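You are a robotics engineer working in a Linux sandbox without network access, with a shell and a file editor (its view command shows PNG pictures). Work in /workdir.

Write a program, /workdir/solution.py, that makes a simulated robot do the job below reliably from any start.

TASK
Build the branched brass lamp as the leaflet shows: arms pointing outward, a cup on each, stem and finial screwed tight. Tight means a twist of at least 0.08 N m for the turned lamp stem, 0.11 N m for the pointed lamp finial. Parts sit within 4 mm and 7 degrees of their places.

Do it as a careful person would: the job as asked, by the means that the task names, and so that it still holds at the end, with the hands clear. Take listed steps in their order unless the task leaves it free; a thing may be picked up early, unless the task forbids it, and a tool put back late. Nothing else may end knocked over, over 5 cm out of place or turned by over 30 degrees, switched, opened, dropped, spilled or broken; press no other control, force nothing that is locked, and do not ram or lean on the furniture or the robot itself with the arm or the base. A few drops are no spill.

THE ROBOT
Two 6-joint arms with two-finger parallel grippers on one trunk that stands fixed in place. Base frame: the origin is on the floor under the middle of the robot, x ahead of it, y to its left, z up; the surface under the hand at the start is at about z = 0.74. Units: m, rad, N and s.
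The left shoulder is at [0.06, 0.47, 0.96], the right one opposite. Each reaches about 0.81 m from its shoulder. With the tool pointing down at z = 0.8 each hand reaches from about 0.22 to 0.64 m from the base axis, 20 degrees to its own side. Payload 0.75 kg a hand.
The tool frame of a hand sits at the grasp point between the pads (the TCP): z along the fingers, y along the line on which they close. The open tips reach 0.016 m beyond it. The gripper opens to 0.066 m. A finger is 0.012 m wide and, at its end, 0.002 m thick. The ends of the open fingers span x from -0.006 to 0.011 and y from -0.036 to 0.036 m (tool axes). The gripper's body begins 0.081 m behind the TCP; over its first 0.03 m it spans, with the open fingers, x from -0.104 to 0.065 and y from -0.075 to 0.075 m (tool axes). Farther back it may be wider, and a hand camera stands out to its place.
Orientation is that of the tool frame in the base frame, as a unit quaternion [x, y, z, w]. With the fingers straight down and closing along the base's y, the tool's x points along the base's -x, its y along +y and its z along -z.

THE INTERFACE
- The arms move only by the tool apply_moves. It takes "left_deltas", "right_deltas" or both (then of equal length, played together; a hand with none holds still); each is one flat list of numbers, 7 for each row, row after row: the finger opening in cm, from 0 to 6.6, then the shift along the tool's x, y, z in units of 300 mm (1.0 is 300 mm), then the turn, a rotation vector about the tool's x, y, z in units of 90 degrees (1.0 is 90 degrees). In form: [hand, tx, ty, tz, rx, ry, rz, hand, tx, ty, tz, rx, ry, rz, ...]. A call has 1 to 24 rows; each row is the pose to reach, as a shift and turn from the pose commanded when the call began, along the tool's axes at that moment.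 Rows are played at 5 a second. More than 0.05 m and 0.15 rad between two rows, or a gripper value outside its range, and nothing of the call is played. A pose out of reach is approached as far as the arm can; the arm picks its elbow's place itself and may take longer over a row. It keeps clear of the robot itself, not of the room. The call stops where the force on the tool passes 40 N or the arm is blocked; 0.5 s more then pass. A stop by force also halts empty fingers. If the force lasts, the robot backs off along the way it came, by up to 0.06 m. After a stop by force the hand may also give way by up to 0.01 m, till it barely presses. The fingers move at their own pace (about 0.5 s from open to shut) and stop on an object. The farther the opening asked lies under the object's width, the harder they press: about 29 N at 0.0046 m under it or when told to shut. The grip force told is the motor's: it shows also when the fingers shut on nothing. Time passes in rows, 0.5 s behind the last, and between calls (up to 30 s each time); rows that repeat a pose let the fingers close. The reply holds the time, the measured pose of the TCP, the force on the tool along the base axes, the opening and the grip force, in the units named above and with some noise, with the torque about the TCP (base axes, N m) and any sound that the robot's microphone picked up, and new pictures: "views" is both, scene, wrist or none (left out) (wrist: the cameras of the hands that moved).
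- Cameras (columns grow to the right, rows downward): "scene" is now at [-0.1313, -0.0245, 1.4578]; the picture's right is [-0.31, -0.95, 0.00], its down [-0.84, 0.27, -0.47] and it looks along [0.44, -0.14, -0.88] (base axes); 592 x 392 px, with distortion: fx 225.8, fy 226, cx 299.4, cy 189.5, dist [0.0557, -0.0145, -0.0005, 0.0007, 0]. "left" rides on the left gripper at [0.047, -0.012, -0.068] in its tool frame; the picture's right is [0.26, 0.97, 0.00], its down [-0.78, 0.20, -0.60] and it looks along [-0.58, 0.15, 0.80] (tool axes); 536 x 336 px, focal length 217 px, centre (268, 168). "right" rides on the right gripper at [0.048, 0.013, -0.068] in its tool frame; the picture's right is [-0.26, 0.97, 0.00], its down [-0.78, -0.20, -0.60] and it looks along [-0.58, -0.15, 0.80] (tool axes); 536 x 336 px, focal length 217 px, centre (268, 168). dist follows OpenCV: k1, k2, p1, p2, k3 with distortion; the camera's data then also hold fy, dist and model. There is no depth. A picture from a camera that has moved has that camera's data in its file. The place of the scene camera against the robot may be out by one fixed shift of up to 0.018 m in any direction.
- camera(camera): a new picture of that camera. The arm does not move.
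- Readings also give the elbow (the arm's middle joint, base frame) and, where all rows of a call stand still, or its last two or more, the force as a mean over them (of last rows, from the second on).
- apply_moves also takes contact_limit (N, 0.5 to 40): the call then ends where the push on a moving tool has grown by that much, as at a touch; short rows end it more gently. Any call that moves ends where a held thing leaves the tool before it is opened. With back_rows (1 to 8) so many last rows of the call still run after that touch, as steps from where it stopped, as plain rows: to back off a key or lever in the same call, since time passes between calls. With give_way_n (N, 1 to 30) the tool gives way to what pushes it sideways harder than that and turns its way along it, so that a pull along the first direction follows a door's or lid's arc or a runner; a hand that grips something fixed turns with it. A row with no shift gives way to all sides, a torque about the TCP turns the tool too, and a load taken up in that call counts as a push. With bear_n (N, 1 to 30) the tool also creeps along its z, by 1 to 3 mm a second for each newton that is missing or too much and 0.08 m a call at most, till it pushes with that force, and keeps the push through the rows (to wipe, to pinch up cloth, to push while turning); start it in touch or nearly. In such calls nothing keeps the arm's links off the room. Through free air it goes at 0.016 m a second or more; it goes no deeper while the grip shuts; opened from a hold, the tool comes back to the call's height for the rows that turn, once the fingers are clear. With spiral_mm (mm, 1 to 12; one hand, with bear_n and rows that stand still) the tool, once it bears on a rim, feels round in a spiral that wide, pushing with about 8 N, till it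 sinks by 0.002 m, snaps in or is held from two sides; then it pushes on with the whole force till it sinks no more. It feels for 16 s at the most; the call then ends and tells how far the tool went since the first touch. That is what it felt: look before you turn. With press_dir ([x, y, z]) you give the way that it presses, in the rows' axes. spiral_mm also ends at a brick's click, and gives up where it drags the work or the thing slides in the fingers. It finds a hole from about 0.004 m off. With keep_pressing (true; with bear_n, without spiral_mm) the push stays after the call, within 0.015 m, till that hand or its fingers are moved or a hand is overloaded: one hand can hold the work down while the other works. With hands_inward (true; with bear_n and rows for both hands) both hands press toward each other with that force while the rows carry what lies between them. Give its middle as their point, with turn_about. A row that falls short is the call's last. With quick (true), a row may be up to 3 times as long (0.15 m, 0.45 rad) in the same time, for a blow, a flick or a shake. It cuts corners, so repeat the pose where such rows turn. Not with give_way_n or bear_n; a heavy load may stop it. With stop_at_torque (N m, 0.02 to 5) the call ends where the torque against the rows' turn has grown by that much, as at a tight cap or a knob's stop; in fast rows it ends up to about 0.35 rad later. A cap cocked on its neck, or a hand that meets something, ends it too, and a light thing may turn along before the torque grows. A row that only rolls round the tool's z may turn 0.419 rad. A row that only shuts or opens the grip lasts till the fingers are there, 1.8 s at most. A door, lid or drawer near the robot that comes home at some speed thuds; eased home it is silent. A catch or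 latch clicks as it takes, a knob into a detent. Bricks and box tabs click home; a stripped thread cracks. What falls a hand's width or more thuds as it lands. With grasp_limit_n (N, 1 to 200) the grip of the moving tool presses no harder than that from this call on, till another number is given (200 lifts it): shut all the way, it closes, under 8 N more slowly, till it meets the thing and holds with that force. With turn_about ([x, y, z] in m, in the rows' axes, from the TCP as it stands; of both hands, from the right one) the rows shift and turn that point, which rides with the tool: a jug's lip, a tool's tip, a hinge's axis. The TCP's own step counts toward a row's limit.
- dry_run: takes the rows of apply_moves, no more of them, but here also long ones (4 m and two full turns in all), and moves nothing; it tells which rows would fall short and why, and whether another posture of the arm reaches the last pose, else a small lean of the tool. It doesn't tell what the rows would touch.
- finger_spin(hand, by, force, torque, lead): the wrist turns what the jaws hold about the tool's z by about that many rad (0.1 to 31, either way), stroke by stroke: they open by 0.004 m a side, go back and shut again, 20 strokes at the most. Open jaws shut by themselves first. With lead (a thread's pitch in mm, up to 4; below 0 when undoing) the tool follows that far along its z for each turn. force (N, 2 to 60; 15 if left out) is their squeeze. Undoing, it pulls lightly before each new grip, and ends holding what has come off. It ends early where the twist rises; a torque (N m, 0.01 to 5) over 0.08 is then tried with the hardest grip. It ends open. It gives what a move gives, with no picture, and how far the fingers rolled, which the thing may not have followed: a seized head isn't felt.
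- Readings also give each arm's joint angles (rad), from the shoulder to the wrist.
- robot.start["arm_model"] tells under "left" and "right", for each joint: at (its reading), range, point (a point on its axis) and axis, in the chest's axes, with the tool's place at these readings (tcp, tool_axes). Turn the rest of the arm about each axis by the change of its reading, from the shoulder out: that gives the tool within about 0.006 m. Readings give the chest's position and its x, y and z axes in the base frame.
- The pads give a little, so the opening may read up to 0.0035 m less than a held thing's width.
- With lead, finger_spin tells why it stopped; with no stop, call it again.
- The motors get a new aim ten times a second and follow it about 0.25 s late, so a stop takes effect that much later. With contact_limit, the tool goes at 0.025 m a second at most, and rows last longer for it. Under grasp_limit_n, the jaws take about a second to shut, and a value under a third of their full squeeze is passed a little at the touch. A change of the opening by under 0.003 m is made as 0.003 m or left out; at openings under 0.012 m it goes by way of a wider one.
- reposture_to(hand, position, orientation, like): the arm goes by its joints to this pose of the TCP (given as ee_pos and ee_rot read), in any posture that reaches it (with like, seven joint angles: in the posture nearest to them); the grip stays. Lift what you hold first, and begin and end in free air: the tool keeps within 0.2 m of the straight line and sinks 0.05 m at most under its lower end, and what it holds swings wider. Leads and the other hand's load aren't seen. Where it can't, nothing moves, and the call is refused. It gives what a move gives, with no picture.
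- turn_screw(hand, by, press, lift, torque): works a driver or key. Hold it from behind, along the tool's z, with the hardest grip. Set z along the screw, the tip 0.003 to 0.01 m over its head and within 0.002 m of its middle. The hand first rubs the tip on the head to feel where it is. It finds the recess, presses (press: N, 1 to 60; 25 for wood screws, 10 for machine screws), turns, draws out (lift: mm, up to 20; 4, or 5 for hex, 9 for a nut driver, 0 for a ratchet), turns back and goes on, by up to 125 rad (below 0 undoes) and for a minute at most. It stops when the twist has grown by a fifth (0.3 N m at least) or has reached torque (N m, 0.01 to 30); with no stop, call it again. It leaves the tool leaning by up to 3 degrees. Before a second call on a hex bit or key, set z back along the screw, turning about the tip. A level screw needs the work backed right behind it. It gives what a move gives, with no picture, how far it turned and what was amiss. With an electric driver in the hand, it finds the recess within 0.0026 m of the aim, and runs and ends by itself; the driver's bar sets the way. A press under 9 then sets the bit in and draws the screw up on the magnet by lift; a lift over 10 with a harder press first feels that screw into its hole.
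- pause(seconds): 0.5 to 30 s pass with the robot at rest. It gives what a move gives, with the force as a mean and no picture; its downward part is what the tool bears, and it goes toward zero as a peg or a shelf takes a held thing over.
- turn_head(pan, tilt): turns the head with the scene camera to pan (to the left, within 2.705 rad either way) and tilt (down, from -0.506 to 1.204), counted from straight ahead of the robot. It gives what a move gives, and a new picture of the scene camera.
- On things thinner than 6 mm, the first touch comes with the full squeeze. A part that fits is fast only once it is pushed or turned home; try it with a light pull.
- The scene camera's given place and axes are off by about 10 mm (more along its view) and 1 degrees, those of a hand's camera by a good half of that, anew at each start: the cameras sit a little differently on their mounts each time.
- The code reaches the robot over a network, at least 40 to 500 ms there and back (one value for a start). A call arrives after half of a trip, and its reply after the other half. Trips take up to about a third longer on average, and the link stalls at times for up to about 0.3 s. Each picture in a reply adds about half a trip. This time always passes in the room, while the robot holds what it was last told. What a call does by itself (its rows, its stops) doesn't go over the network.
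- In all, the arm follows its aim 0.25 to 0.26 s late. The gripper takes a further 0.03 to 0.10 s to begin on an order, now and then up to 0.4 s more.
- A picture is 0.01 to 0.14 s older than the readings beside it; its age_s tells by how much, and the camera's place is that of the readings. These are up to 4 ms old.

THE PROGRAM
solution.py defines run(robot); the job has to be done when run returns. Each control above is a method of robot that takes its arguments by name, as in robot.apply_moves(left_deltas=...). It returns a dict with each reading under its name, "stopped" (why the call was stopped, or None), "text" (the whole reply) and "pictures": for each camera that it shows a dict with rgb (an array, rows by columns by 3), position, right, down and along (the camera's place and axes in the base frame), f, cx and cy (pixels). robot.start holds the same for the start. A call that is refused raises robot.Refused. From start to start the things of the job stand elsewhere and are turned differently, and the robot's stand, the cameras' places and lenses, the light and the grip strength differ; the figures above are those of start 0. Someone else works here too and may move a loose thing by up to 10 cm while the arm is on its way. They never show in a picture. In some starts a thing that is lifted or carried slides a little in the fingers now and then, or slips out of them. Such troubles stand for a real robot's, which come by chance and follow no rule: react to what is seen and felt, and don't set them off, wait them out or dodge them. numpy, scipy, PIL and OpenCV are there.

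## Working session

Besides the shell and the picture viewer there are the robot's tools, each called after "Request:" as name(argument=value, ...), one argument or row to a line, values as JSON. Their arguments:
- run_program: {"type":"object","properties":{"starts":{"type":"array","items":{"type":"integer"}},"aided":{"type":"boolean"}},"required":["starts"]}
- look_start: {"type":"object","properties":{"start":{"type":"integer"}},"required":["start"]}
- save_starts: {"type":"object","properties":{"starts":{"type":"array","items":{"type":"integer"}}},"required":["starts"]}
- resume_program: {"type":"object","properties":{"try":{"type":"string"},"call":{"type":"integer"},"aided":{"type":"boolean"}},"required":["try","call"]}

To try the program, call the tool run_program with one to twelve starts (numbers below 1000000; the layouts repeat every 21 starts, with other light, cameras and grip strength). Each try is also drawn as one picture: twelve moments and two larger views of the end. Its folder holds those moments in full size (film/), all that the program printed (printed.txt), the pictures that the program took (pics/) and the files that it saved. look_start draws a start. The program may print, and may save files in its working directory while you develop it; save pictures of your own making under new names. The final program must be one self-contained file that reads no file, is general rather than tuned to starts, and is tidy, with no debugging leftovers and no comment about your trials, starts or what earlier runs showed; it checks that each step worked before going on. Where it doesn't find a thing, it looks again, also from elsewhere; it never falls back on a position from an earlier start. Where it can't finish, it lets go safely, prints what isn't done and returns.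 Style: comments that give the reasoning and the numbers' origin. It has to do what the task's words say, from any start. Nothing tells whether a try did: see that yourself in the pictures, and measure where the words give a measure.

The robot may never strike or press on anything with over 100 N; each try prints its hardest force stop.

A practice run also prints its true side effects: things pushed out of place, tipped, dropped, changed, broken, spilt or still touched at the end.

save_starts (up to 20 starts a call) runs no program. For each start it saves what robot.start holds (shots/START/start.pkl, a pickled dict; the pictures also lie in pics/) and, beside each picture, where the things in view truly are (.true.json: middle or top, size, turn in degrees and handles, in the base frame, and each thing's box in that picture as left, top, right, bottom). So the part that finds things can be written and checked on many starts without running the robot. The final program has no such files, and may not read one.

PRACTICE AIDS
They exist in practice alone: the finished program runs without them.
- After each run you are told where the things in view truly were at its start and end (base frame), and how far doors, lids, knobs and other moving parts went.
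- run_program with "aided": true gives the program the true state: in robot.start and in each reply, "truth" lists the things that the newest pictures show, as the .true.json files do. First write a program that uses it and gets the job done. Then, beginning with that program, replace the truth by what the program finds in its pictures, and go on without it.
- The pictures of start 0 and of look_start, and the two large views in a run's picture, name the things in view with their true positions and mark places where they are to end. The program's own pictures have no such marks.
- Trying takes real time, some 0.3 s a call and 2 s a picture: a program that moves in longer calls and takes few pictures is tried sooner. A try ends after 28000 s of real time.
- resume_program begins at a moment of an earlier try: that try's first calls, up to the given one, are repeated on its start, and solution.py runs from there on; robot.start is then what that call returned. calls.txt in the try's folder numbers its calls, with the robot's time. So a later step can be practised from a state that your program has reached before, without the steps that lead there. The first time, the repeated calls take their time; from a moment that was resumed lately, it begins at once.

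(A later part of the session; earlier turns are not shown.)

View /workdir/view/a.png

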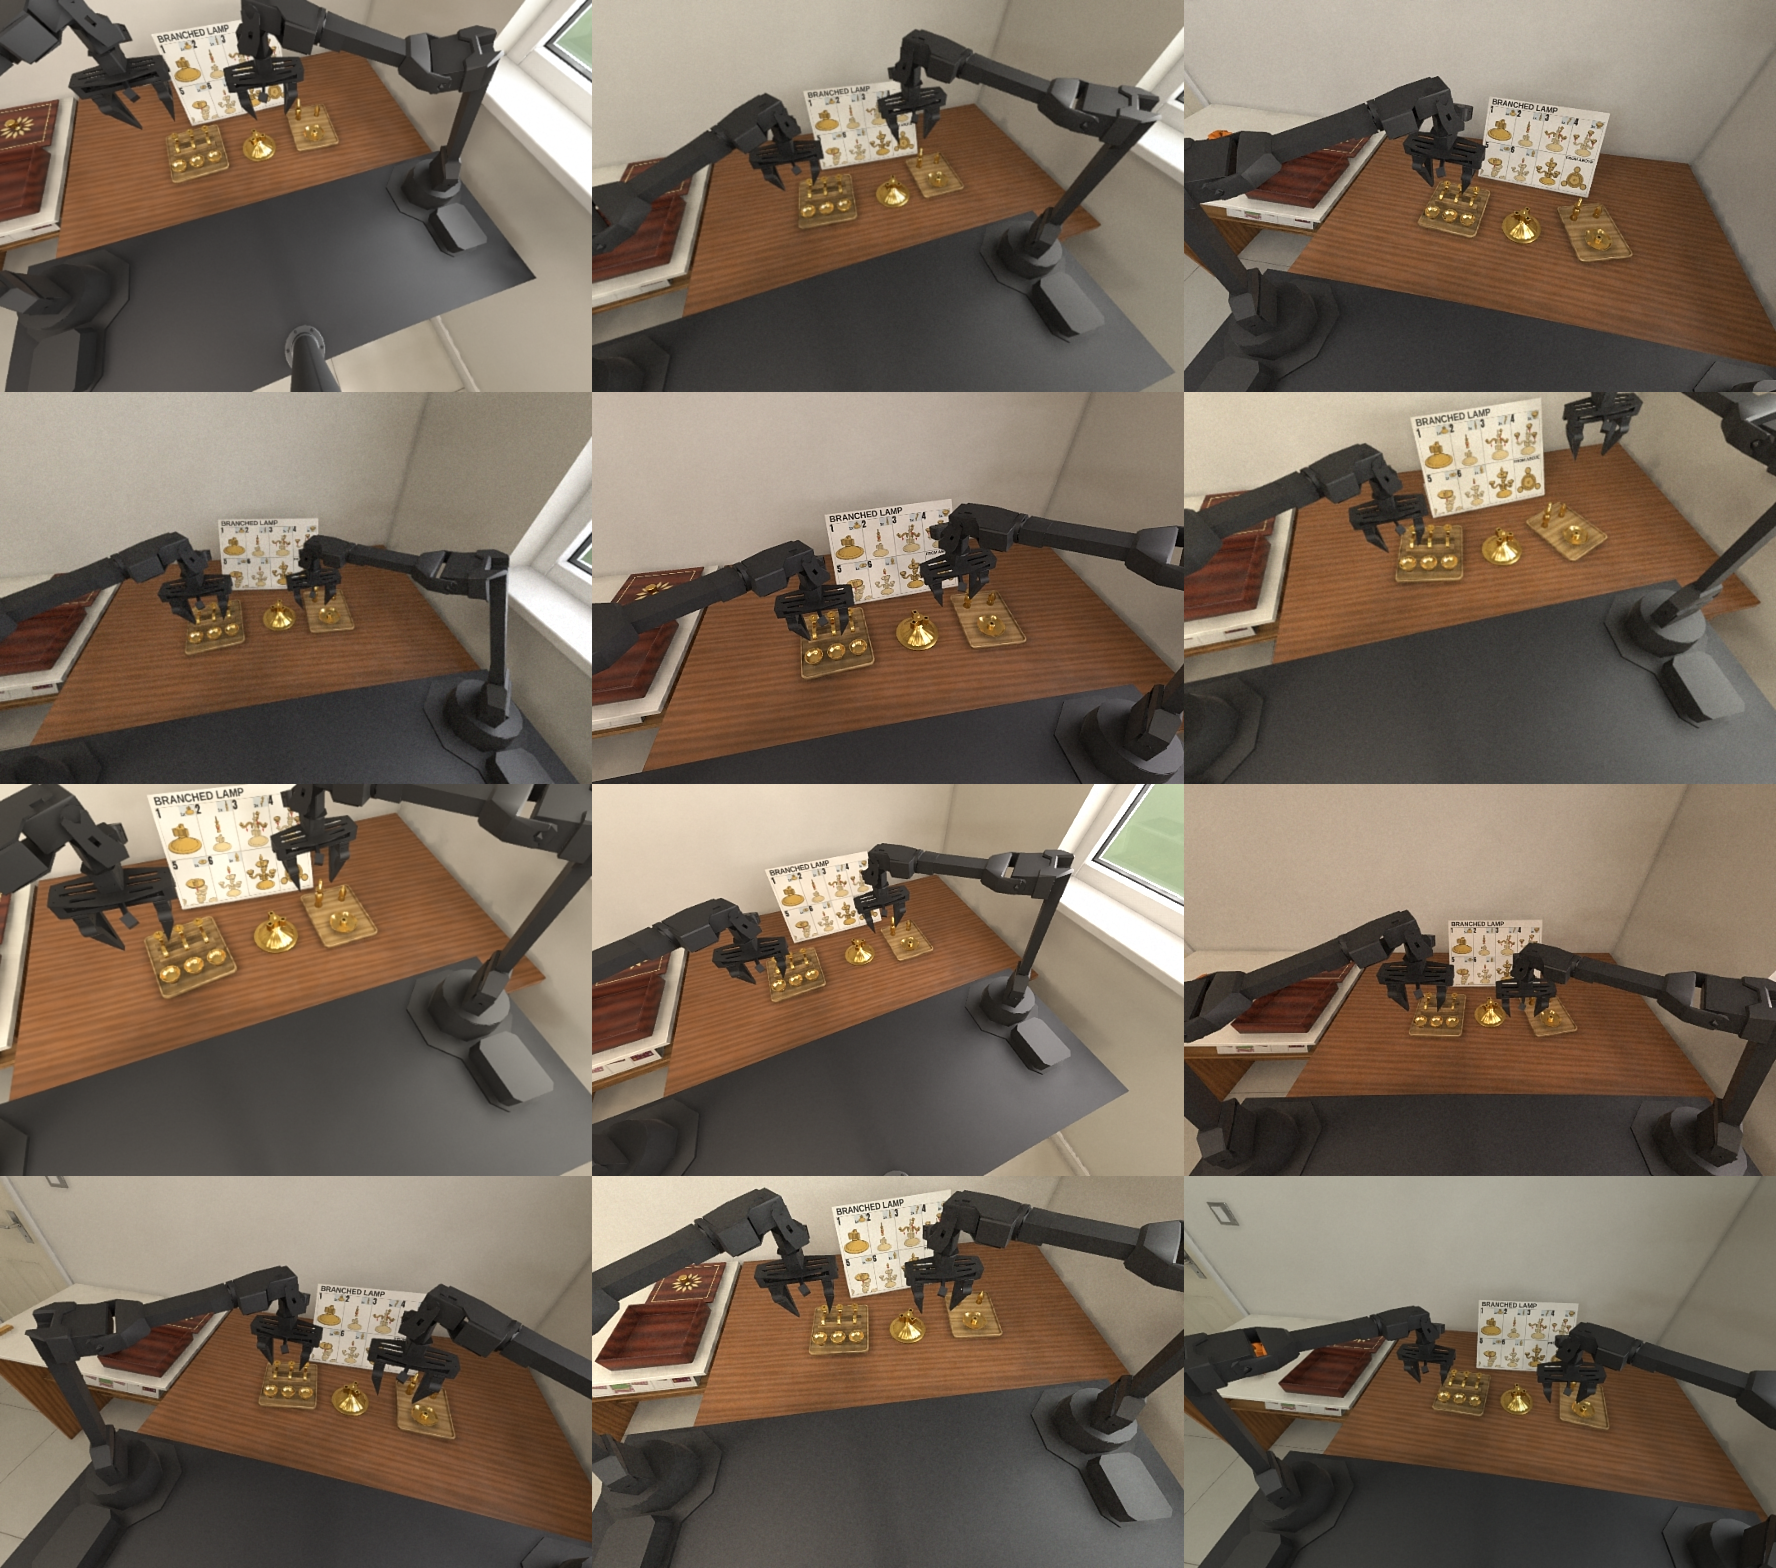

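View /workdir/view/b.png

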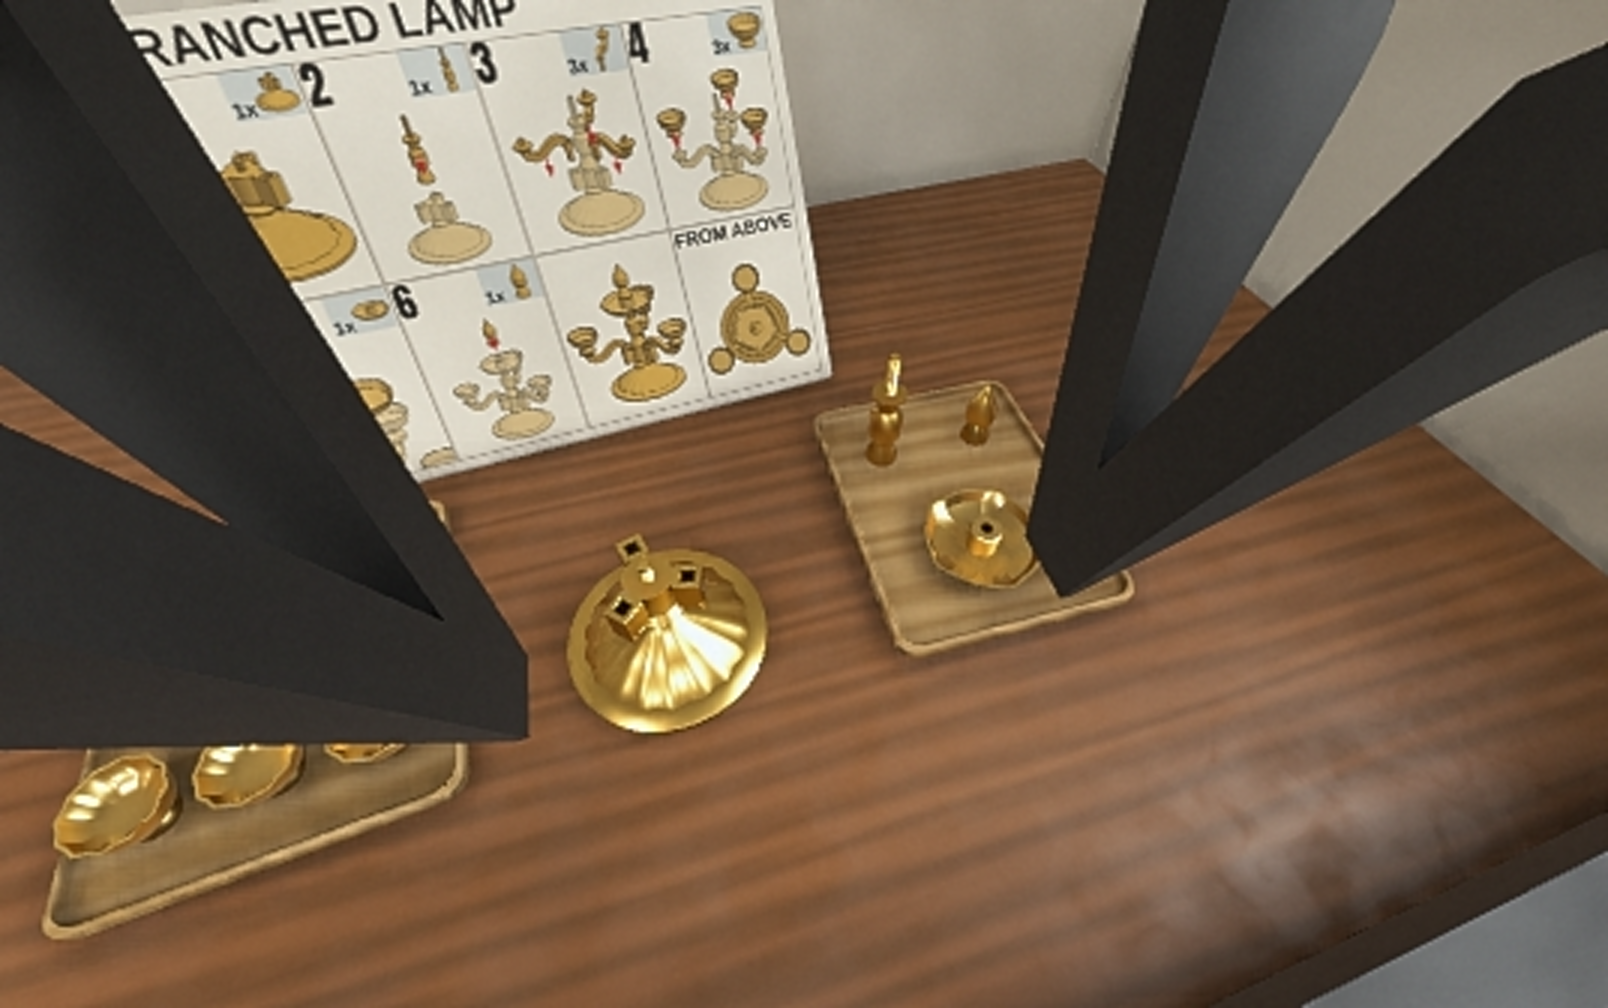

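```bash
cd /workdir; cat > /tmp/a.py <<'E'
import pickle, json, numpy as np
for i in range(20):
    t={}
    for c in ['scene','left','right']:
        for x in json.load(open(f'shots/{i}/pics/000_{c}.true.json'))['things']: t[x['name']]=x
    s=pickle.load(open(f'shots/{i}/start.pkl','rb'))
    f=lambda n: (t[n]['centre'][:2],t[n]['yaw']) if n in t else None
    print(i,'foot',f('brass lamp foot'),'armtray',f('lamp arm tray'),'stemtray',f('lamp stem tray'),'leaf',f('branched lamp leaflet'), t['brass lamp foot']['foot_top_z'], s['pictures']['scene']['f'], s['pictures']['left']['f'], s['pictures']['left']['rgb'].shape, [k for k in t if 'lamp' not in k])
E
python3 /tmp/a.py
mkdir -p dev; cat > dev/base.py <<'E'
import numpy as np, pickle, os
from scipy.spatial.transform import Rotation as Rot
DOWN=np.array([[-1.,0,0],[0,1,0],[0,0,-1]])
def Rz(a): return Rot.from_rotvec([0,0,a]).as_matrix()
def Ry(a): return Rot.from_rotvec([0,a,0]).as_matrix()
def Rx(a): return Rot.from_rotvec([a,0,0]).as_matrix()
class Dev:
    def __init__(s,robot):
        s.r=robot; s.last=robot.start; s.log=[('start',{},robot.start)]
        s.grip={h:(6.6 if robot.start[h+'_gripper_width']>0.06 else 0.0) for h in('left','right')}
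    def call(s,name,tag='',**k):
        o=getattr(s.r,name)(**k)
        if 'left_ee_pos' in o: s.last=o
        s.log.append((name+':'+tag,k,o)); return o
    def save(s): pickle.dump(s.log,open('log.pkl','wb'))
    def pose(s,h): return np.array(s.last[h+'_ee_pos']),Rot.from_quat(s.last[h+'_ee_rot']).as_matrix()
    def go(s,h,p,R,step=0.04,astep=0.14,views=None,hold=0,tag='',**k):
        p0,R0=s.pose(h)
        d=R0.T@(np.array(p)-p0); w=Rot.from_matrix(R0.T@R).as_rotvec()
        n=max(1,int(np.ceil(max(np.linalg.norm(d)/step,np.linalg.norm(w)/astep))))
        if n+hold>24:
            s.go(h,p0+R0@d/2,R0@Rot.from_rotvec(w/2).as_matrix(),step,astep)
            return s.go(h,p,R,step,astep,views,hold,tag,**k)
        rows=[]
        for i in list(range(1,n+1))+[n]*hold:
            rows+=[s.grip[h],*(d*i/n/0.3),*(w*i/n/(np.pi/2))]
        if views: k['views']=views
        o=s.call('apply_moves',tag,**{h+'_deltas':[float(x) for x in rows]},**k)
        p1,R1=s.pose(h)
        print(tag,h,'t',o['time'],'err mm',np.round((p1-p)*1e3,1),'deg',np.round(np.degrees(Rot.from_matrix(R1@R.T).as_rotvec()),1),'F',o[h+'_ft_force'],'T',o[h+'_wrist_torque'],o['stopped'])
        return o
    def shot(s,h,tag=''): return s.call('camera',tag,camera=h)
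CAM={'left':np.array([0.047,-0.012,-0.068]),'right':np.array([0.048,0.013,-0.068])}
ALONG={'left':np.array([-0.58,0.15,0.80]),'right':np.array([-0.58,-0.15,0.80])}
def things(o):
    t={}
    tr=o['truth']
    if isinstance(tr,dict): tr=tr['things']
    for x in tr: t.setdefault(x['name'],[]).append(x)
    return t
E
cat > dev/e1.py <<'E'
def run(robot):
    d=Dev(robot)
    print(os.getcwd(), os.listdir('.'), robot.start['truth'])
    try:
        def view(h,target,dist,yaw,pitch,tag):
            R=Rz(np.radians(yaw))@Ry(-np.radians(pitch))@DOWN
            a=ALONG[h]/np.linalg.norm(ALONG[h])
            p=np.array(target)-R@(CAM[h]+a*dist)
            o=d.go(h,p,R,tag=tag)
            o=d.go(h,p,R,tag=tag)
            o=d.shot(h,tag)
            return o
        d.go('left',[0.35,0.35,1.0],DOWN)
        o=view('right',[0.72,-0.03,0.88],0.24,0,30,'leaflet')
        print(o['text']); print(o.keys())
        view('right',[0.445,-0.034,0.81],0.2,0,-15,'foot')
        view('right',[0.445,-0.034,0.81],0.14,0,-15,'foot')
        view('right',[0.445,-0.034,0.81],0.14,30,15,'foot')
        view('right',[0.445,-0.034,0.80],0.14,60,30,'foot')
        view('right',[0.445,-0.034,0.80],0.25,0,0,'foot')
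        view('right',[0.441,-0.259,0.756],0.14,0,-15,'dish')
        view('right',[0.441,-0.259,0.756],0.14,30,15,'dish')
        view('right',[0.543,-0.225,0.80],0.15,30,25,'stem')
        view('right',[0.538,-0.305,0.78],0.13,30,20,'finial')
        d.go('right',[0.35,-0.35,1.0],DOWN)
        view('left',[0.429,0.192,0.76],0.14,0,-15,'cups')
        view('left',[0.429,0.192,0.76],0.14,0,15,'cups')
        view('left',[0.529,0.197,0.78],0.14,0,-15,'arms')
        view('left',[0.529,0.197,0.78],0.14,-45,0,'arms')
        view('left',[0.526,0.252,0.78],0.13,-90,25,'arms')
        view('left',[0.426,0.254,0.76],0.13,-90,25,'cups')
        d.go('left',[0.35,0.35,1.0],DOWN)
    finally:
        d.save()
E
cat dev/base.py dev/e1.py > solution.py
```

```text
0 foot ([0.445, -0.034], -77.0) armtray ([0.489, 0.195], -87.0) stemtray ([0.483, -0.262], -94.0) leaf None [0.74, 0.827] 225.8 216.8 (336, 536, 3) []
1 foot ([0.444, -0.23], -107.0) armtray ([0.493, 0.014], -95.0) stemtray ([0.493, -0.421], -90.0) leaf None [0.74, 0.827] 238.6 216.8 (336, 536, 3) []
2 foot ([0.501, -0.017], -114.0) armtray ([0.542, 0.217], -95.0) stemtray None leaf None [0.74, 0.827] 286.2 216.8 (336, 536, 3) []
3 foot ([0.536, -0.046], -106.0) armtray ([0.539, 0.197], -84.0) stemtray ([0.546, -0.241], -92.0) leaf ([0.805, -0.04], -97.0) [0.74, 0.827] 249.4 216.8 (336, 536, 3) []
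4 foot ([0.468, -0.182], -77.0) armtray ([0.483, 0.066], -86.0) stemtray ([0.489, -0.408], -91.0) leaf ([0.73, -0.158], -86.0) [0.74, 0.827] 300.4 216.8 (336, 536, 3) []
5 foot ([0.449, -0.22], -69.0) armtray ([0.486, 0.003], -100.0) stemtray ([0.481, -0.449], -66.0) leaf ([0.752, -0.228], -87.0) [0.74, 0.827] 288.1 216.8 (336, 536, 3) []
6 foot ([0.471, -0.176], -81.0) armtray ([0.479, 0.072], -82.0) stemtray ([0.488, -0.378], -89.0) leaf ([0.74, -0.149], -94.0) [0.74, 0.827] 310.8 216.8 (336, 536, 3) []
7 foot ([0.533, -0.144], -56.0) armtray ([0.532, 0.129], -88.0) stemtray ([0.534, -0.364], -89.0) leaf None [0.74, 0.827] 222.9 216.8 (336, 536, 3) []
8 foot ([0.528, -0.045], -79.0) armtray ([0.53, 0.163], -92.0) stemtray ([0.539, -0.276], -79.0) leaf None [0.74, 0.827] 232.3 216.8 (336, 536, 3) []
9 foot ([0.504, -0.013], -110.0) armtray ([0.529, 0.213], -81.0) stemtray None leaf None [0.74, 0.827] 270.3 216.8 (336, 536, 3) []
10 foot ([0.498, -0.126], -120.0) armtray ([0.529, 0.112], -94.0) stemtray ([0.536, -0.368], -95.0) leaf None [0.74, 0.827] 258.7 216.8 (336, 536, 3) []
11 foot ([0.511, -0.047], -74.0) armtray ([0.535, 0.173], -93.0) stemtray ([0.54, -0.302], -97.0) leaf None [0.74, 0.827] 235.1 216.8 (336, 536, 3) []
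12 foot ([0.507, -0.033], -82.0) armtray ([0.531, 0.226], -82.0) stemtray ([0.535, -0.221], -91.0) leaf None [0.74, 0.827] 299.7 216.8 (336, 536, 3) []
13 foot ([0.531, -0.155], -82.0) armtray ([0.535, 0.051], -97.0) stemtray ([0.535, -0.407], -90.0) leaf ([0.797, -0.191], -95.0) [0.74, 0.827] 308.3 216.8 (336, 536, 3) []
14 foot ([0.525, -0.008], -85.0) armtray ([0.532, 0.218], -87.0) stemtray ([0.541, -0.243], -96.0) leaf None [0.74, 0.827] 241.7 216.8 (336, 536, 3) []
15 foot ([0.5, -0.031], -70.0) armtray ([0.535, 0.22], -90.0) stemtray None leaf None [0.74, 0.827] 283.3 216.8 (336, 536, 3) []
16 foot ([0.455, -0.148], -88.0) armtray ([0.482, 0.041], -88.0) stemtray ([0.496, -0.377], -96.0) leaf ([0.756, -0.183], -83.0) [0.74, 0.827] 278.2 216.8 (336, 536, 3) []
17 foot ([0.462, -0.018], -100.0) armtray ([0.485, 0.22], -90.0) stemtray ([0.486, -0.268], -90.0) leaf ([0.718, 0.004], -89.0) [0.74, 0.827] 223.9 216.8 (336, 536, 3) []
18 foot ([0.505, -0.17], -69.0) armtray None stemtray ([0.543, -0.382], -85.0) leaf None [0.74, 0.827] 291.1 216.8 (336, 536, 3) ['rosewood cloth box']
19 foot ([0.447, -0.146], -108.0) armtray ([0.485, 0.07], -90.0) stemtray None leaf None [0.74, 0.827] 247.7 216.8 (336, 536, 3) []
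```

Request:
run_program(
  starts=[0],
  aided=true,
)

```text
start 0: the program ran to its end; ended at 65 s after 51 calls; force stops 0; side effects: none; picture: runs/002_start0/film.png
truly, at the start (base frame, m): brass lamp foot middle [0.445, -0.034, 0.783], turned -77.0 degrees; curved lamp arm middle [0.526, 0.252, 0.773], turned 3.0 degrees; small lamp cup middle [0.426, 0.254, 0.76], turned -87.0 degrees; curved lamp arm middle [0.529, 0.197, 0.773], turned 3.0 degrees; small lamp cup middle [0.429, 0.192, 0.76], turned -87.0 degrees; curved lamp arm middle [0.531, 0.142, 0.773], turned 3.0 degrees; small lamp cup middle [0.432, 0.131, 0.76], turned -87.0 degrees; five-spout lamp dish middle [0.441, -0.259, 0.756], turned -94.0 degrees; turned lamp stem middle [0.543, -0.225, 0.795], turned -94.0 degrees; pointed lamp finial middle [0.538, -0.305, 0.772], turned -94.0 degrees; lamp arm tray middle [0.489, 0.195, 0.753], turned -87.0 degrees; lamp stem tray middle [0.483, -0.262, 0.748], turned -94.0 degrees
truly, at the end (base frame, m): brass lamp foot middle [0.445, -0.034, 0.783], turned -77.0 degrees; curved lamp arm middle [0.526, 0.252, 0.773], turned 3.0 degrees; small lamp cup middle [0.426, 0.254, 0.76], turned -87.0 degrees; curved lamp arm middle [0.529, 0.197, 0.773], turned 3.0 degrees; small lamp cup middle [0.429, 0.192, 0.76], turned -87.0 degrees; curved lamp arm middle [0.531, 0.142, 0.773], turned 3.0 degrees; small lamp cup middle [0.432, 0.131, 0.76], turned -87.0 degrees; five-spout lamp dish middle [0.441, -0.259, 0.756], turned -94.0 degrees; turned lamp stem middle [0.543, -0.225, 0.795], turned -94.0 degrees; pointed lamp finial middle [0.538, -0.305, 0.772], turned -94.0 degrees; lamp stem tray middle [0.483,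 -0.262, 0.748], turned -94.0 degrees; lamp arm tray middle [0.489, 0.195, 0.753], turned -87.0 degrees
5, -0.1, 0.02] None
foot right t 22.8 err mm [ 0.9 -0.1 -0. ] deg [-0.1 -0.2 -0.5] F [-6.0, -9.9, -2.3] T [0.05, -0.11, 0.03] None
dish right t 25.8 err mm [1.2 3.8 3.2] deg [ 0.6 -0.2 -0.2] F [1.5, 1.4, 2.0] T [-0.09, 0.12, 0.03] None
dish right t 26.9 err mm [-0.8  2.5  0.5] deg [0.5 0.2 0.4] F [2.1, 0.6, 1.9] T [0.0, 0.17, -0.01] None
dish right t 29.5 err mm [-2.7 -3.3 -8.2] deg [-1.1  1.4 -0.5] F [6.0, 3.1, -4.1] T [-0.06, 0.1, 0.03] None
dish right t 30.8 err mm [ 0.5  0.3 -0.6] deg [ 0.1 -0.4  0.5] F [4.5, 2.7, -4.2] T [-0.12, 0.08, 0.03] None
stem right t 32.9 err mm [-2.8  0.1  6.4] deg [ 0.3 -0.2  0.1] F [-5.5, -2.9, 1.1] T [0.0, -0.17, 0.05] None
stem right t 34.0 err mm [-1.6  1.  -0.7] deg [0.1 0.1 0.1] F [-4.9, -2.3, 1.3] T [-0.11, 0.16, 0.02] None
finial right t 35.9 err mm [ 3.4 -0.8  2.1] deg [ 0.1 -0.6 -0.4] F [-5.4, -1.7, 0.9] T [-0.01, -0.18, 0.04] None
finial right t 37.0 err mm [1.7 0.9 0.8] deg [ 0.5 -0.1  0.1] F [-3.2, -0.9, 1.8] T [0.02, -0.23, 0.02] None
 right t 39.9 err mm [ -1.7   1.6 -10.5] deg [-0.6  1.1  0.2] F [0.4, 0.0, -3.6] T [-0.01, -0.14, 0.03] None
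cups left t 42.2 err mm [0.4 0.9 5.4] deg [-0.  -0.7 -0.3] F [-6.0, 4.1, 0.8] T [-0.02, -0.13, -0.02] None
cups left t 43.2 err mm [ 1.1 -1.   0.3] deg [0.1 0.1 0.1] F [-6.0, 4.4, 0.3] T [-0.04, -0.15, -0.03] None
cups left t 45.8 err mm [-0.2  1.4 -7.9] deg [0.6 0.9 0.2] F [5.0, -4.4, -3.3] T [0.12, 0.1, 0.05] None
cups left t 46.9 err mm [ 0.1  0.2 -0.1] deg [-0.  -0.2  0.2] F [4.9, -4.3, -3.4] T [0.13, 0.11, 0.1] None
arms left t 49.1 err mm [-1.4  2.   6.5] deg [-0.5 -0.6  0.1] F [-8.3, 5.0, 0.5] T [0.01, -0.03, 0.01] None
arms left t 50.2 err mm [-0.2 -1.1  1.4] deg [-0.3  0.1 -0.4] F [-10.8, 5.5, 1.0] T [-0.13, -0.15, 0.02] None
arms left t 52.8 err mm [ -0.7  -3.  -11.9] deg [0.7 1.6 0.1] F [8.9, -5.6, -3.1] T [0.06, 0.15, 0.02] None
arms left t 53.9 err mm [-0.4 -1.4  0.8] deg [ 0.1 -0.1  0.1] F [8.8, -6.0, -2.1] T [0.0, 0.13, 0.04] None
arms left t 56.7 err mm [ 3.   1.2 12.5] deg [-0.7 -1.9 -0.2] F [-3.4, 0.3, 1.8] T [0.03, -0.14, 0.02] None
arms left t 57.8 err mm [-1.3  0.9 -1.2] deg [-0.2  0.6  0.1] F [-6.8, 0.6, 1.6] T [-0.02, -0.19, 0.06] None
cups left t 59.9 err mm [ 2.4  0.1 -5.7] deg [ 0.2  1.1 -0.2] F [5.8, -0.3, -3.8] T [0.02, 0.06, -0.12] None
cups left t 60.9 err mm [-0.6  0.1 -0.5] deg [-0.2 -0.1  0. ] F [6.1, -1.7, -4.5] T [-0.02, 0.14, -0.06] None
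 left t 64.7 err mm [-5.9  0.6 -3.6] deg [0.6 0.  0.1] F [1.5, 0.2, -4.0] T [-0.09, -0.09, 0.01] None
```

```bash
cd /workdir; ls runs/002_start0 runs/002_start0/pics | head -70; head -c 6000 runs/002_start0/printed.txt
```

```text
runs/002_start0:
calls.txt
film
film.png
log.pkl
pics
printed.txt
solution.py

runs/002_start0/pics:
000_left.json
000_left.png
000_right.json
000_right.png
000_scene.json
000_scene.png
005_right.json
005_right.png
008_right.json
008_right.png
012_right.json
012_right.png
015_right.json
015_right.png
019_right.json
019_right.png
023_right.json
023_right.png
026_right.json
026_right.png
030_right.json
030_right.png
033_right.json
033_right.png
037_right.json
037_right.png
042_left.json
042_left.png
045_left.json
045_left.png
049_left.json
049_left.png
053_left.json
053_left.png
056_left.json
056_left.png
060_left.json
060_left.png
/workdir/runs/002_start0 ['.link', 'solution.py', 'printed.txt', 'pics'] [{'name': 'brass lamp foot', 'centre': [0.445, -0.034, 0.783], 'size': [0.128, 0.128, 0.087], 'yaw': -77.0, 'tilt': 0, 'foot_top_z': [0.74, 0.827]}, {'name': 'curved lamp arm', 'centre': [0.526, 0.252, 0.773], 'size': [0.083, 0.026, 0.049], 'yaw': 3.0, 'tilt': 0, 'foot_top_z': [0.748, 0.797]}, {'name': 'small lamp cup', 'centre': [0.426, 0.254, 0.76], 'size': [0.049, 0.049, 0.03], 'yaw': -87.0, 'tilt': 0, 'foot_top_z': [0.745, 0.775]}, {'name': 'curved lamp arm', 'centre': [0.529, 0.197, 0.773], 'size': [0.083, 0.026, 0.049], 'yaw': 3.0, 'tilt': 0, 'foot_top_z': [0.748, 0.797]}, {'name': 'small lamp cup', 'centre': [0.429, 0.192, 0.76], 'size': [0.049, 0.049, 0.03], 'yaw': -87.0, 'tilt': 0, 'foot_top_z': [0.745, 0.775]}, {'name': 'curved lamp arm', 'centre': [0.531, 0.142, 0.773], 'size': [0.083, 0.026, 0.049], 'yaw': 3.0, 'tilt': 0, 'foot_top_z':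 [0.748, 0.797]}, {'name': 'small lamp cup', 'centre': [0.432, 0.131, 0.76], 'size': [0.049, 0.049, 0.03], 'yaw': -87.0, 'tilt': 0, 'foot_top_z': [0.745, 0.775]}, {'name': 'five-spout lamp dish', 'centre': [0.441, -0.259, 0.756], 'size': [0.086, 0.086, 0.022], 'yaw': -94.0, 'tilt': 0, 'foot_top_z': [0.745, 0.767]}, {'name': 'turned lamp stem', 'centre': [0.543, -0.225, 0.795], 'size': [0.025, 0.025, 0.1], 'yaw': -94.0, 'tilt': 0, 'foot_top_z': [0.745, 0.845]}, {'name': 'pointed lamp finial', 'centre': [0.538, -0.305, 0.772], 'size': [0.023, 0.023, 0.054], 'yaw': -94.0, 'tilt': 0, 'foot_top_z': [0.745, 0.799]}, {'name': 'lamp arm tray', 'centre': [0.489, 0.195, 0.753], 'size': [0.2, 0.22, 0.027], 'yaw': -87.0, 'tilt': 0, 'foot_top_z': [0.74, 0.767]}, {'name': 'lamp stem tray', 'centre': [0.483, -0.262, 0.748], 'size': [0.17, 0.22, 0.016], 'yaw': -94.0, 'tilt': 0, 'foot_top_z': [0.74, 0.756]}]
 left t 1.9 err mm [-0.1 -1.7 -2.9] deg [0.  0.7 0.2] F [5.7, -2.3, 1.8] T [0.13, 0.13, 0.05] None
leaflet right t 4.3 err mm [-96.9 -21.1  45.9] deg [ 0.2 10.1  0.1] F [-4.4, -5.7, -0.1] T [0.19, -0.06, 0.05] None
leaflet right t 5.3 err mm [-94.8 -20.6  44.3] deg [0.  9.7 0. ] F [-1.8, -3.7, -0.1] T [0.17, -0.05, 0.04] None
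taken
dict_keys(['stopped', 'text', 'taken', 'truth', 'pictures'])
foot right t 7.0 err mm [ 72.  -10.2  64.1] deg [  0.  -32.4   0.2] F [-2.0, -2.8, 0.7] T [0.08, -0.17, 0.01] None
foot right t 8.2 err mm [55.7 -9.6 34.2] deg [ -0.7 -25.1   0.3] F [2.7, 3.2, -1.8] T [0.09, -0.17, 0.01] None
foot right t 10.1 err mm [21.8 -3.3 70.4] deg [  0.6 -16.5  -0.1] F [-2.7, -4.1, 0.2] T [0.05, -0.13, -0.01] None
foot right t 11.2 err mm [15.9 -2.4 58.3] deg [  0.4 -13.9   0.1] F [-2.6, -2.6, 0.1] T [0.07, -0.17, 0.01] None
foot right t 13.7 err mm [ -0.7  -3.  -13.6] deg [-0.6  1.4 -0.7] F [6.6, 8.5, -3.1] T [-0.05, 0.12, -0.04] None
foot right t 14.9 err mm [-0.  -1.4 -2.5] deg [-0.   0.1  0.2] F [3.3, 2.4, -3.9] T [0.18, -0.04, -0.02] None
foot right t 17.4 err mm [0.4 3.  3.6] deg [ 0.  -0.6  0.5] F [6.0, 6.2, -3.7] T [-0.14, 0.07, 0.07] None
foot right t 18.5 err mm [-0.3  1.3  2.4] deg [ 0.4 -0.3  0.3] F [5.0, 5.3, -2.7] T [-0.09, 0.06, 0.08] None
foot right t 21.8 err mm [ 1.4 -3.6  7.8] deg [ 0.5 -0.6  0. ] F [-5.3, -9.2, -2.0] T [0.05, -0.1, 0.02] None
foot right t 22.8 err mm [ 0.9 -0.1 -0. ] deg [-0.1 -0.2 -0.5] F [-6.0, -9.9, -2.3] T [0.05, -0.11, 0.03] None
dish right t 25.8 err mm [1.2 3.8 3.2] deg [ 0.6 -0.2 -0.2] F [1.5, 1.4, 2.0] T [-0.09, 0.12, 0.03] None
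dish right t 26.9 err mm [-0.8  2.5  0.5] deg [0.5 0.2 0.4] F [2.1, 0.6, 1.9] T [0.0, 0.17, -0.01] None
dish right t 29.5 err mm [-2.7 -3.3 -8.2] deg [-1.1  1.4 -0.5] F [6.0, 3.1, -4.1] T [-0.06, 0.1, 0.03] None
dish right t 30.8 err mm [ 0.5  0.3 -0.6] deg [ 0.1 -0.4  0.5] F [4.5, 2.7, -4.2] T [-0.12, 0.08, 0.03] None
stem right t 32.9 err mm [-2.8  0.1  6.4] deg [ 0.3 -0.2  0.1] F [-5.5, -2.9, 1.1] T [0.0, -0.17, 0.05] None
stem right t 34.0 err mm [-1.6  1.  -0.7] deg [0.1 0.1 0.1] F [-4.9, -2.3, 1.3] T [-0.11, 0.16, 0.02] None
finial right t 35.9 err mm [ 3.4 -0.8  2.1] deg [ 0.1 -0.6 -0.4] F [-5.4, -1.7, 0.9] T [-0.01, -0.18, 0.04] None
finial right t 37.0 err mm [1.7 0.9 0.8] deg [ 0.5 -0.1  0.1] F [-3.2, -0.9, 1.8] T [0.02, -0.23, 0.02] None
 right t 39.9 err mm [ -1.7   1.6 -10.5] deg [-0.6  1.1  0.2] F [0.4, 0.0, -3.6] T [-0.01, -0.14, 0.03] None
cups left t 42.2 err mm [0.4 0.9 5.4] deg [-0.  -0.7 -0.3] F [-6.0, 4.1, 0.8] T [-0.02, -0.13, -0.02] None
cups left t 43.2 err mm [ 1.1 -1.   0.3] deg [0.1 0.1 0.1] F [-6.0, 4.4, 0.3] T [-0.04, -0.15, -0.03] None
cups left t 45.8 err mm [-0.2  1.4 -7.9] deg [0.6 0.9 0.2] F [5.0, -4.4, -3.3] T [0.12, 0.1, 0.05] None
cups left t 46.9 err mm [ 0.1  0.2 -0.1] deg [-0.  -0.2  0.2] F [4.9, -4.3, -3.4] T [0.13, 0.11, 0.1] None
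arms left t 49.1 err mm [-1.4  2.   6.5] deg [-0.5 -0.6  0.1] F [-8.3, 5.0, 0.5] T [0.01, -0.03, 0.01] None
arms left t 50.2 err mm [-0.2 -1.1  1.4] deg [-0.3  0.1 -0.4] F [-10.8, 5.5, 1.0] T [-0.13, -0.15, 0.02] None
arms left t 52.8 err mm [ -0.7  -3.  -11.9] deg [0.7 1.6 0.1] F [8.9, -5.6, -3.1] T [0.06, 0.15, 0.02] None
arms left t 53.9 err mm [-0.4 -1.4  0.8] deg [ 0.1 -0.1  0.1] F [8.8, -6.0, -2.1] T [0.0, 0.13, 0.04] None
arms left t 56.7 err mm [ 3.   1.2 12.5] deg [-0.7 -1.9 -0.2] F [-3.4, 0.3, 1.8] T [0.03, -0.14, 0.02] None
arms left t 57.8 err mm [-1.3  0.9 -1.2] deg [-0.2  0.6  0.1] F [-6.8, 0.6, 1.6] T [-0.02, -0.19, 0.06] None
cups left t 59.9 err mm [ 2.4  0.1 -5.7] deg [ 0.2  1.1 -0.2] F [5.8, -0.3, -3.8] T [0.02, 0.06, -0.12] None
cups left t 60.9 err mm [-0.6  0.1 -0.5] deg [-0.2 -0.1  0. ] F [6.1, -1.7, -4.5] T [-0.02, 0.14, -0.06] None
 left t 64.7 err mm [-5.9  0.6 -3.6] deg [0.6 0.  0.1] F [1.5, 0.2, -4.0] T [-0.09, -0.09, 0.01] None
```

View /workdir/runs/002_start0/film.png

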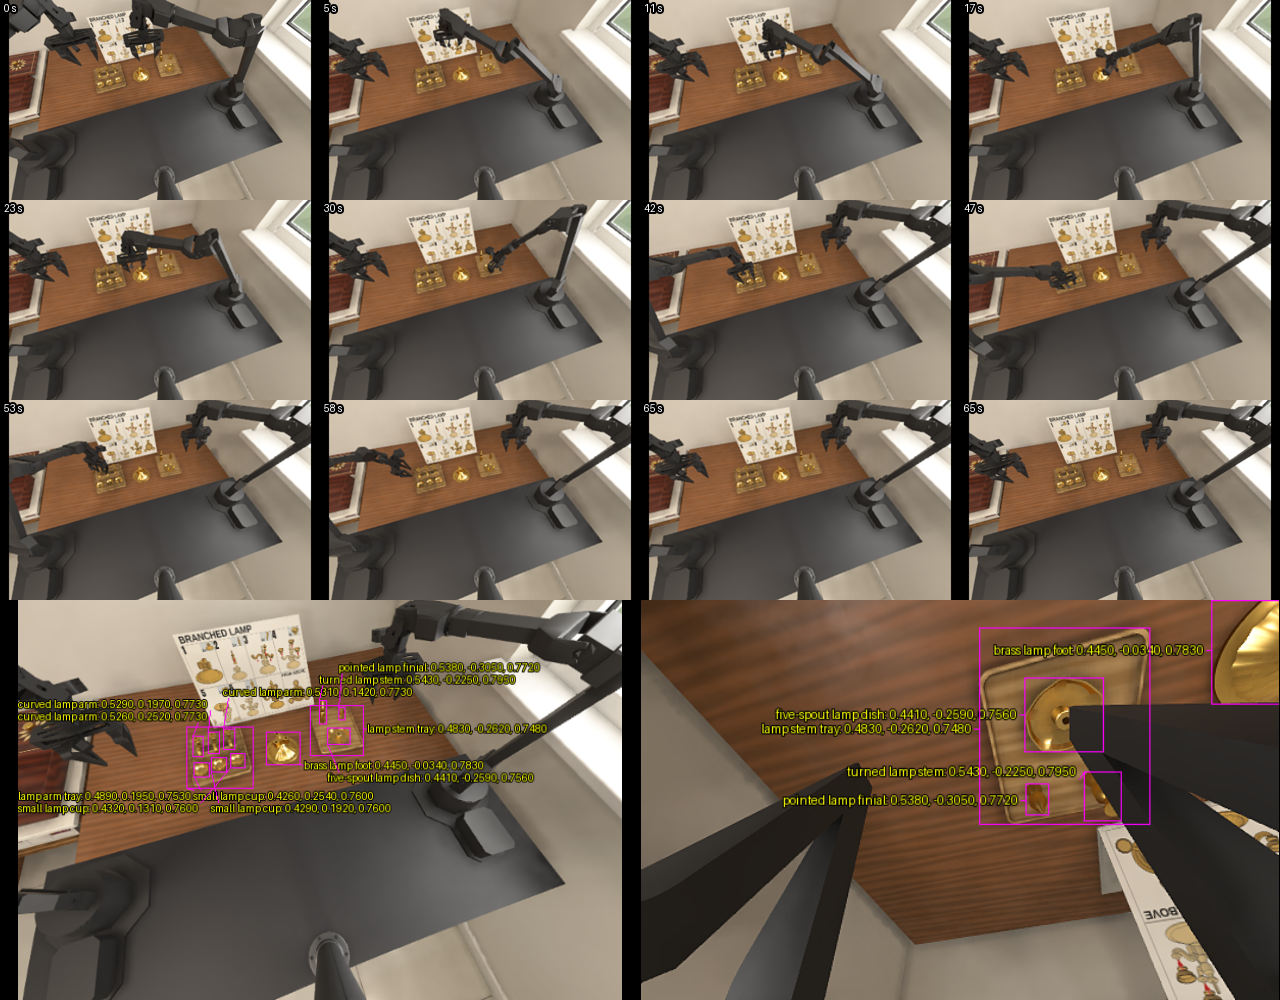

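```bash
cd /workdir; cat > dev/mont.py <<'E'
import cv2, numpy as np, sys
def mont(ims,out,cols=2,scale=1.0,rot=True,labels=None):
    res=[]
    for k,a in enumerate(ims):
        lab=labels[k] if labels else ''
        if isinstance(a,str):
            lab=lab or a.split('/')[-1]; a=cv2.imread(a)
        if rot: a=a[::-1,::-1]
        a=cv2.resize(np.ascontiguousarray(a),None,fx=scale,fy=scale,interpolation=cv2.INTER_CUBIC)
        if lab: cv2.putText(a,lab,(4,14),0,0.45,(0,255,0),1)
        res.append(a)
    H=max(i.shape[0] for i in res);W=max(i.shape[1] for i in res)
    res=[cv2.copyMakeBorder(i,0,H-i.shape[0],0,W-i.shape[1],0) for i in res]
    while len(res)%cols: res.append(np.zeros_like(res[0]))
    cv2.imwrite(out,np.vstack([np.hstack(res[r:r+cols]) for r in range(0,len(res),cols)]))
E
python3 - <<'E'
import sys; sys.path.insert(0,'dev')
from mont import *
import glob
f=sorted(glob.glob('runs/002_start0/pics/*.png'))[3:]
mont(f[:6],'view/a.png',2,1.7)
mont(f[6:10],'view/b.png',2,1.7)
mont(f[10:],'view/c.png',2,1.7)
E
```

```text
(no output)
```

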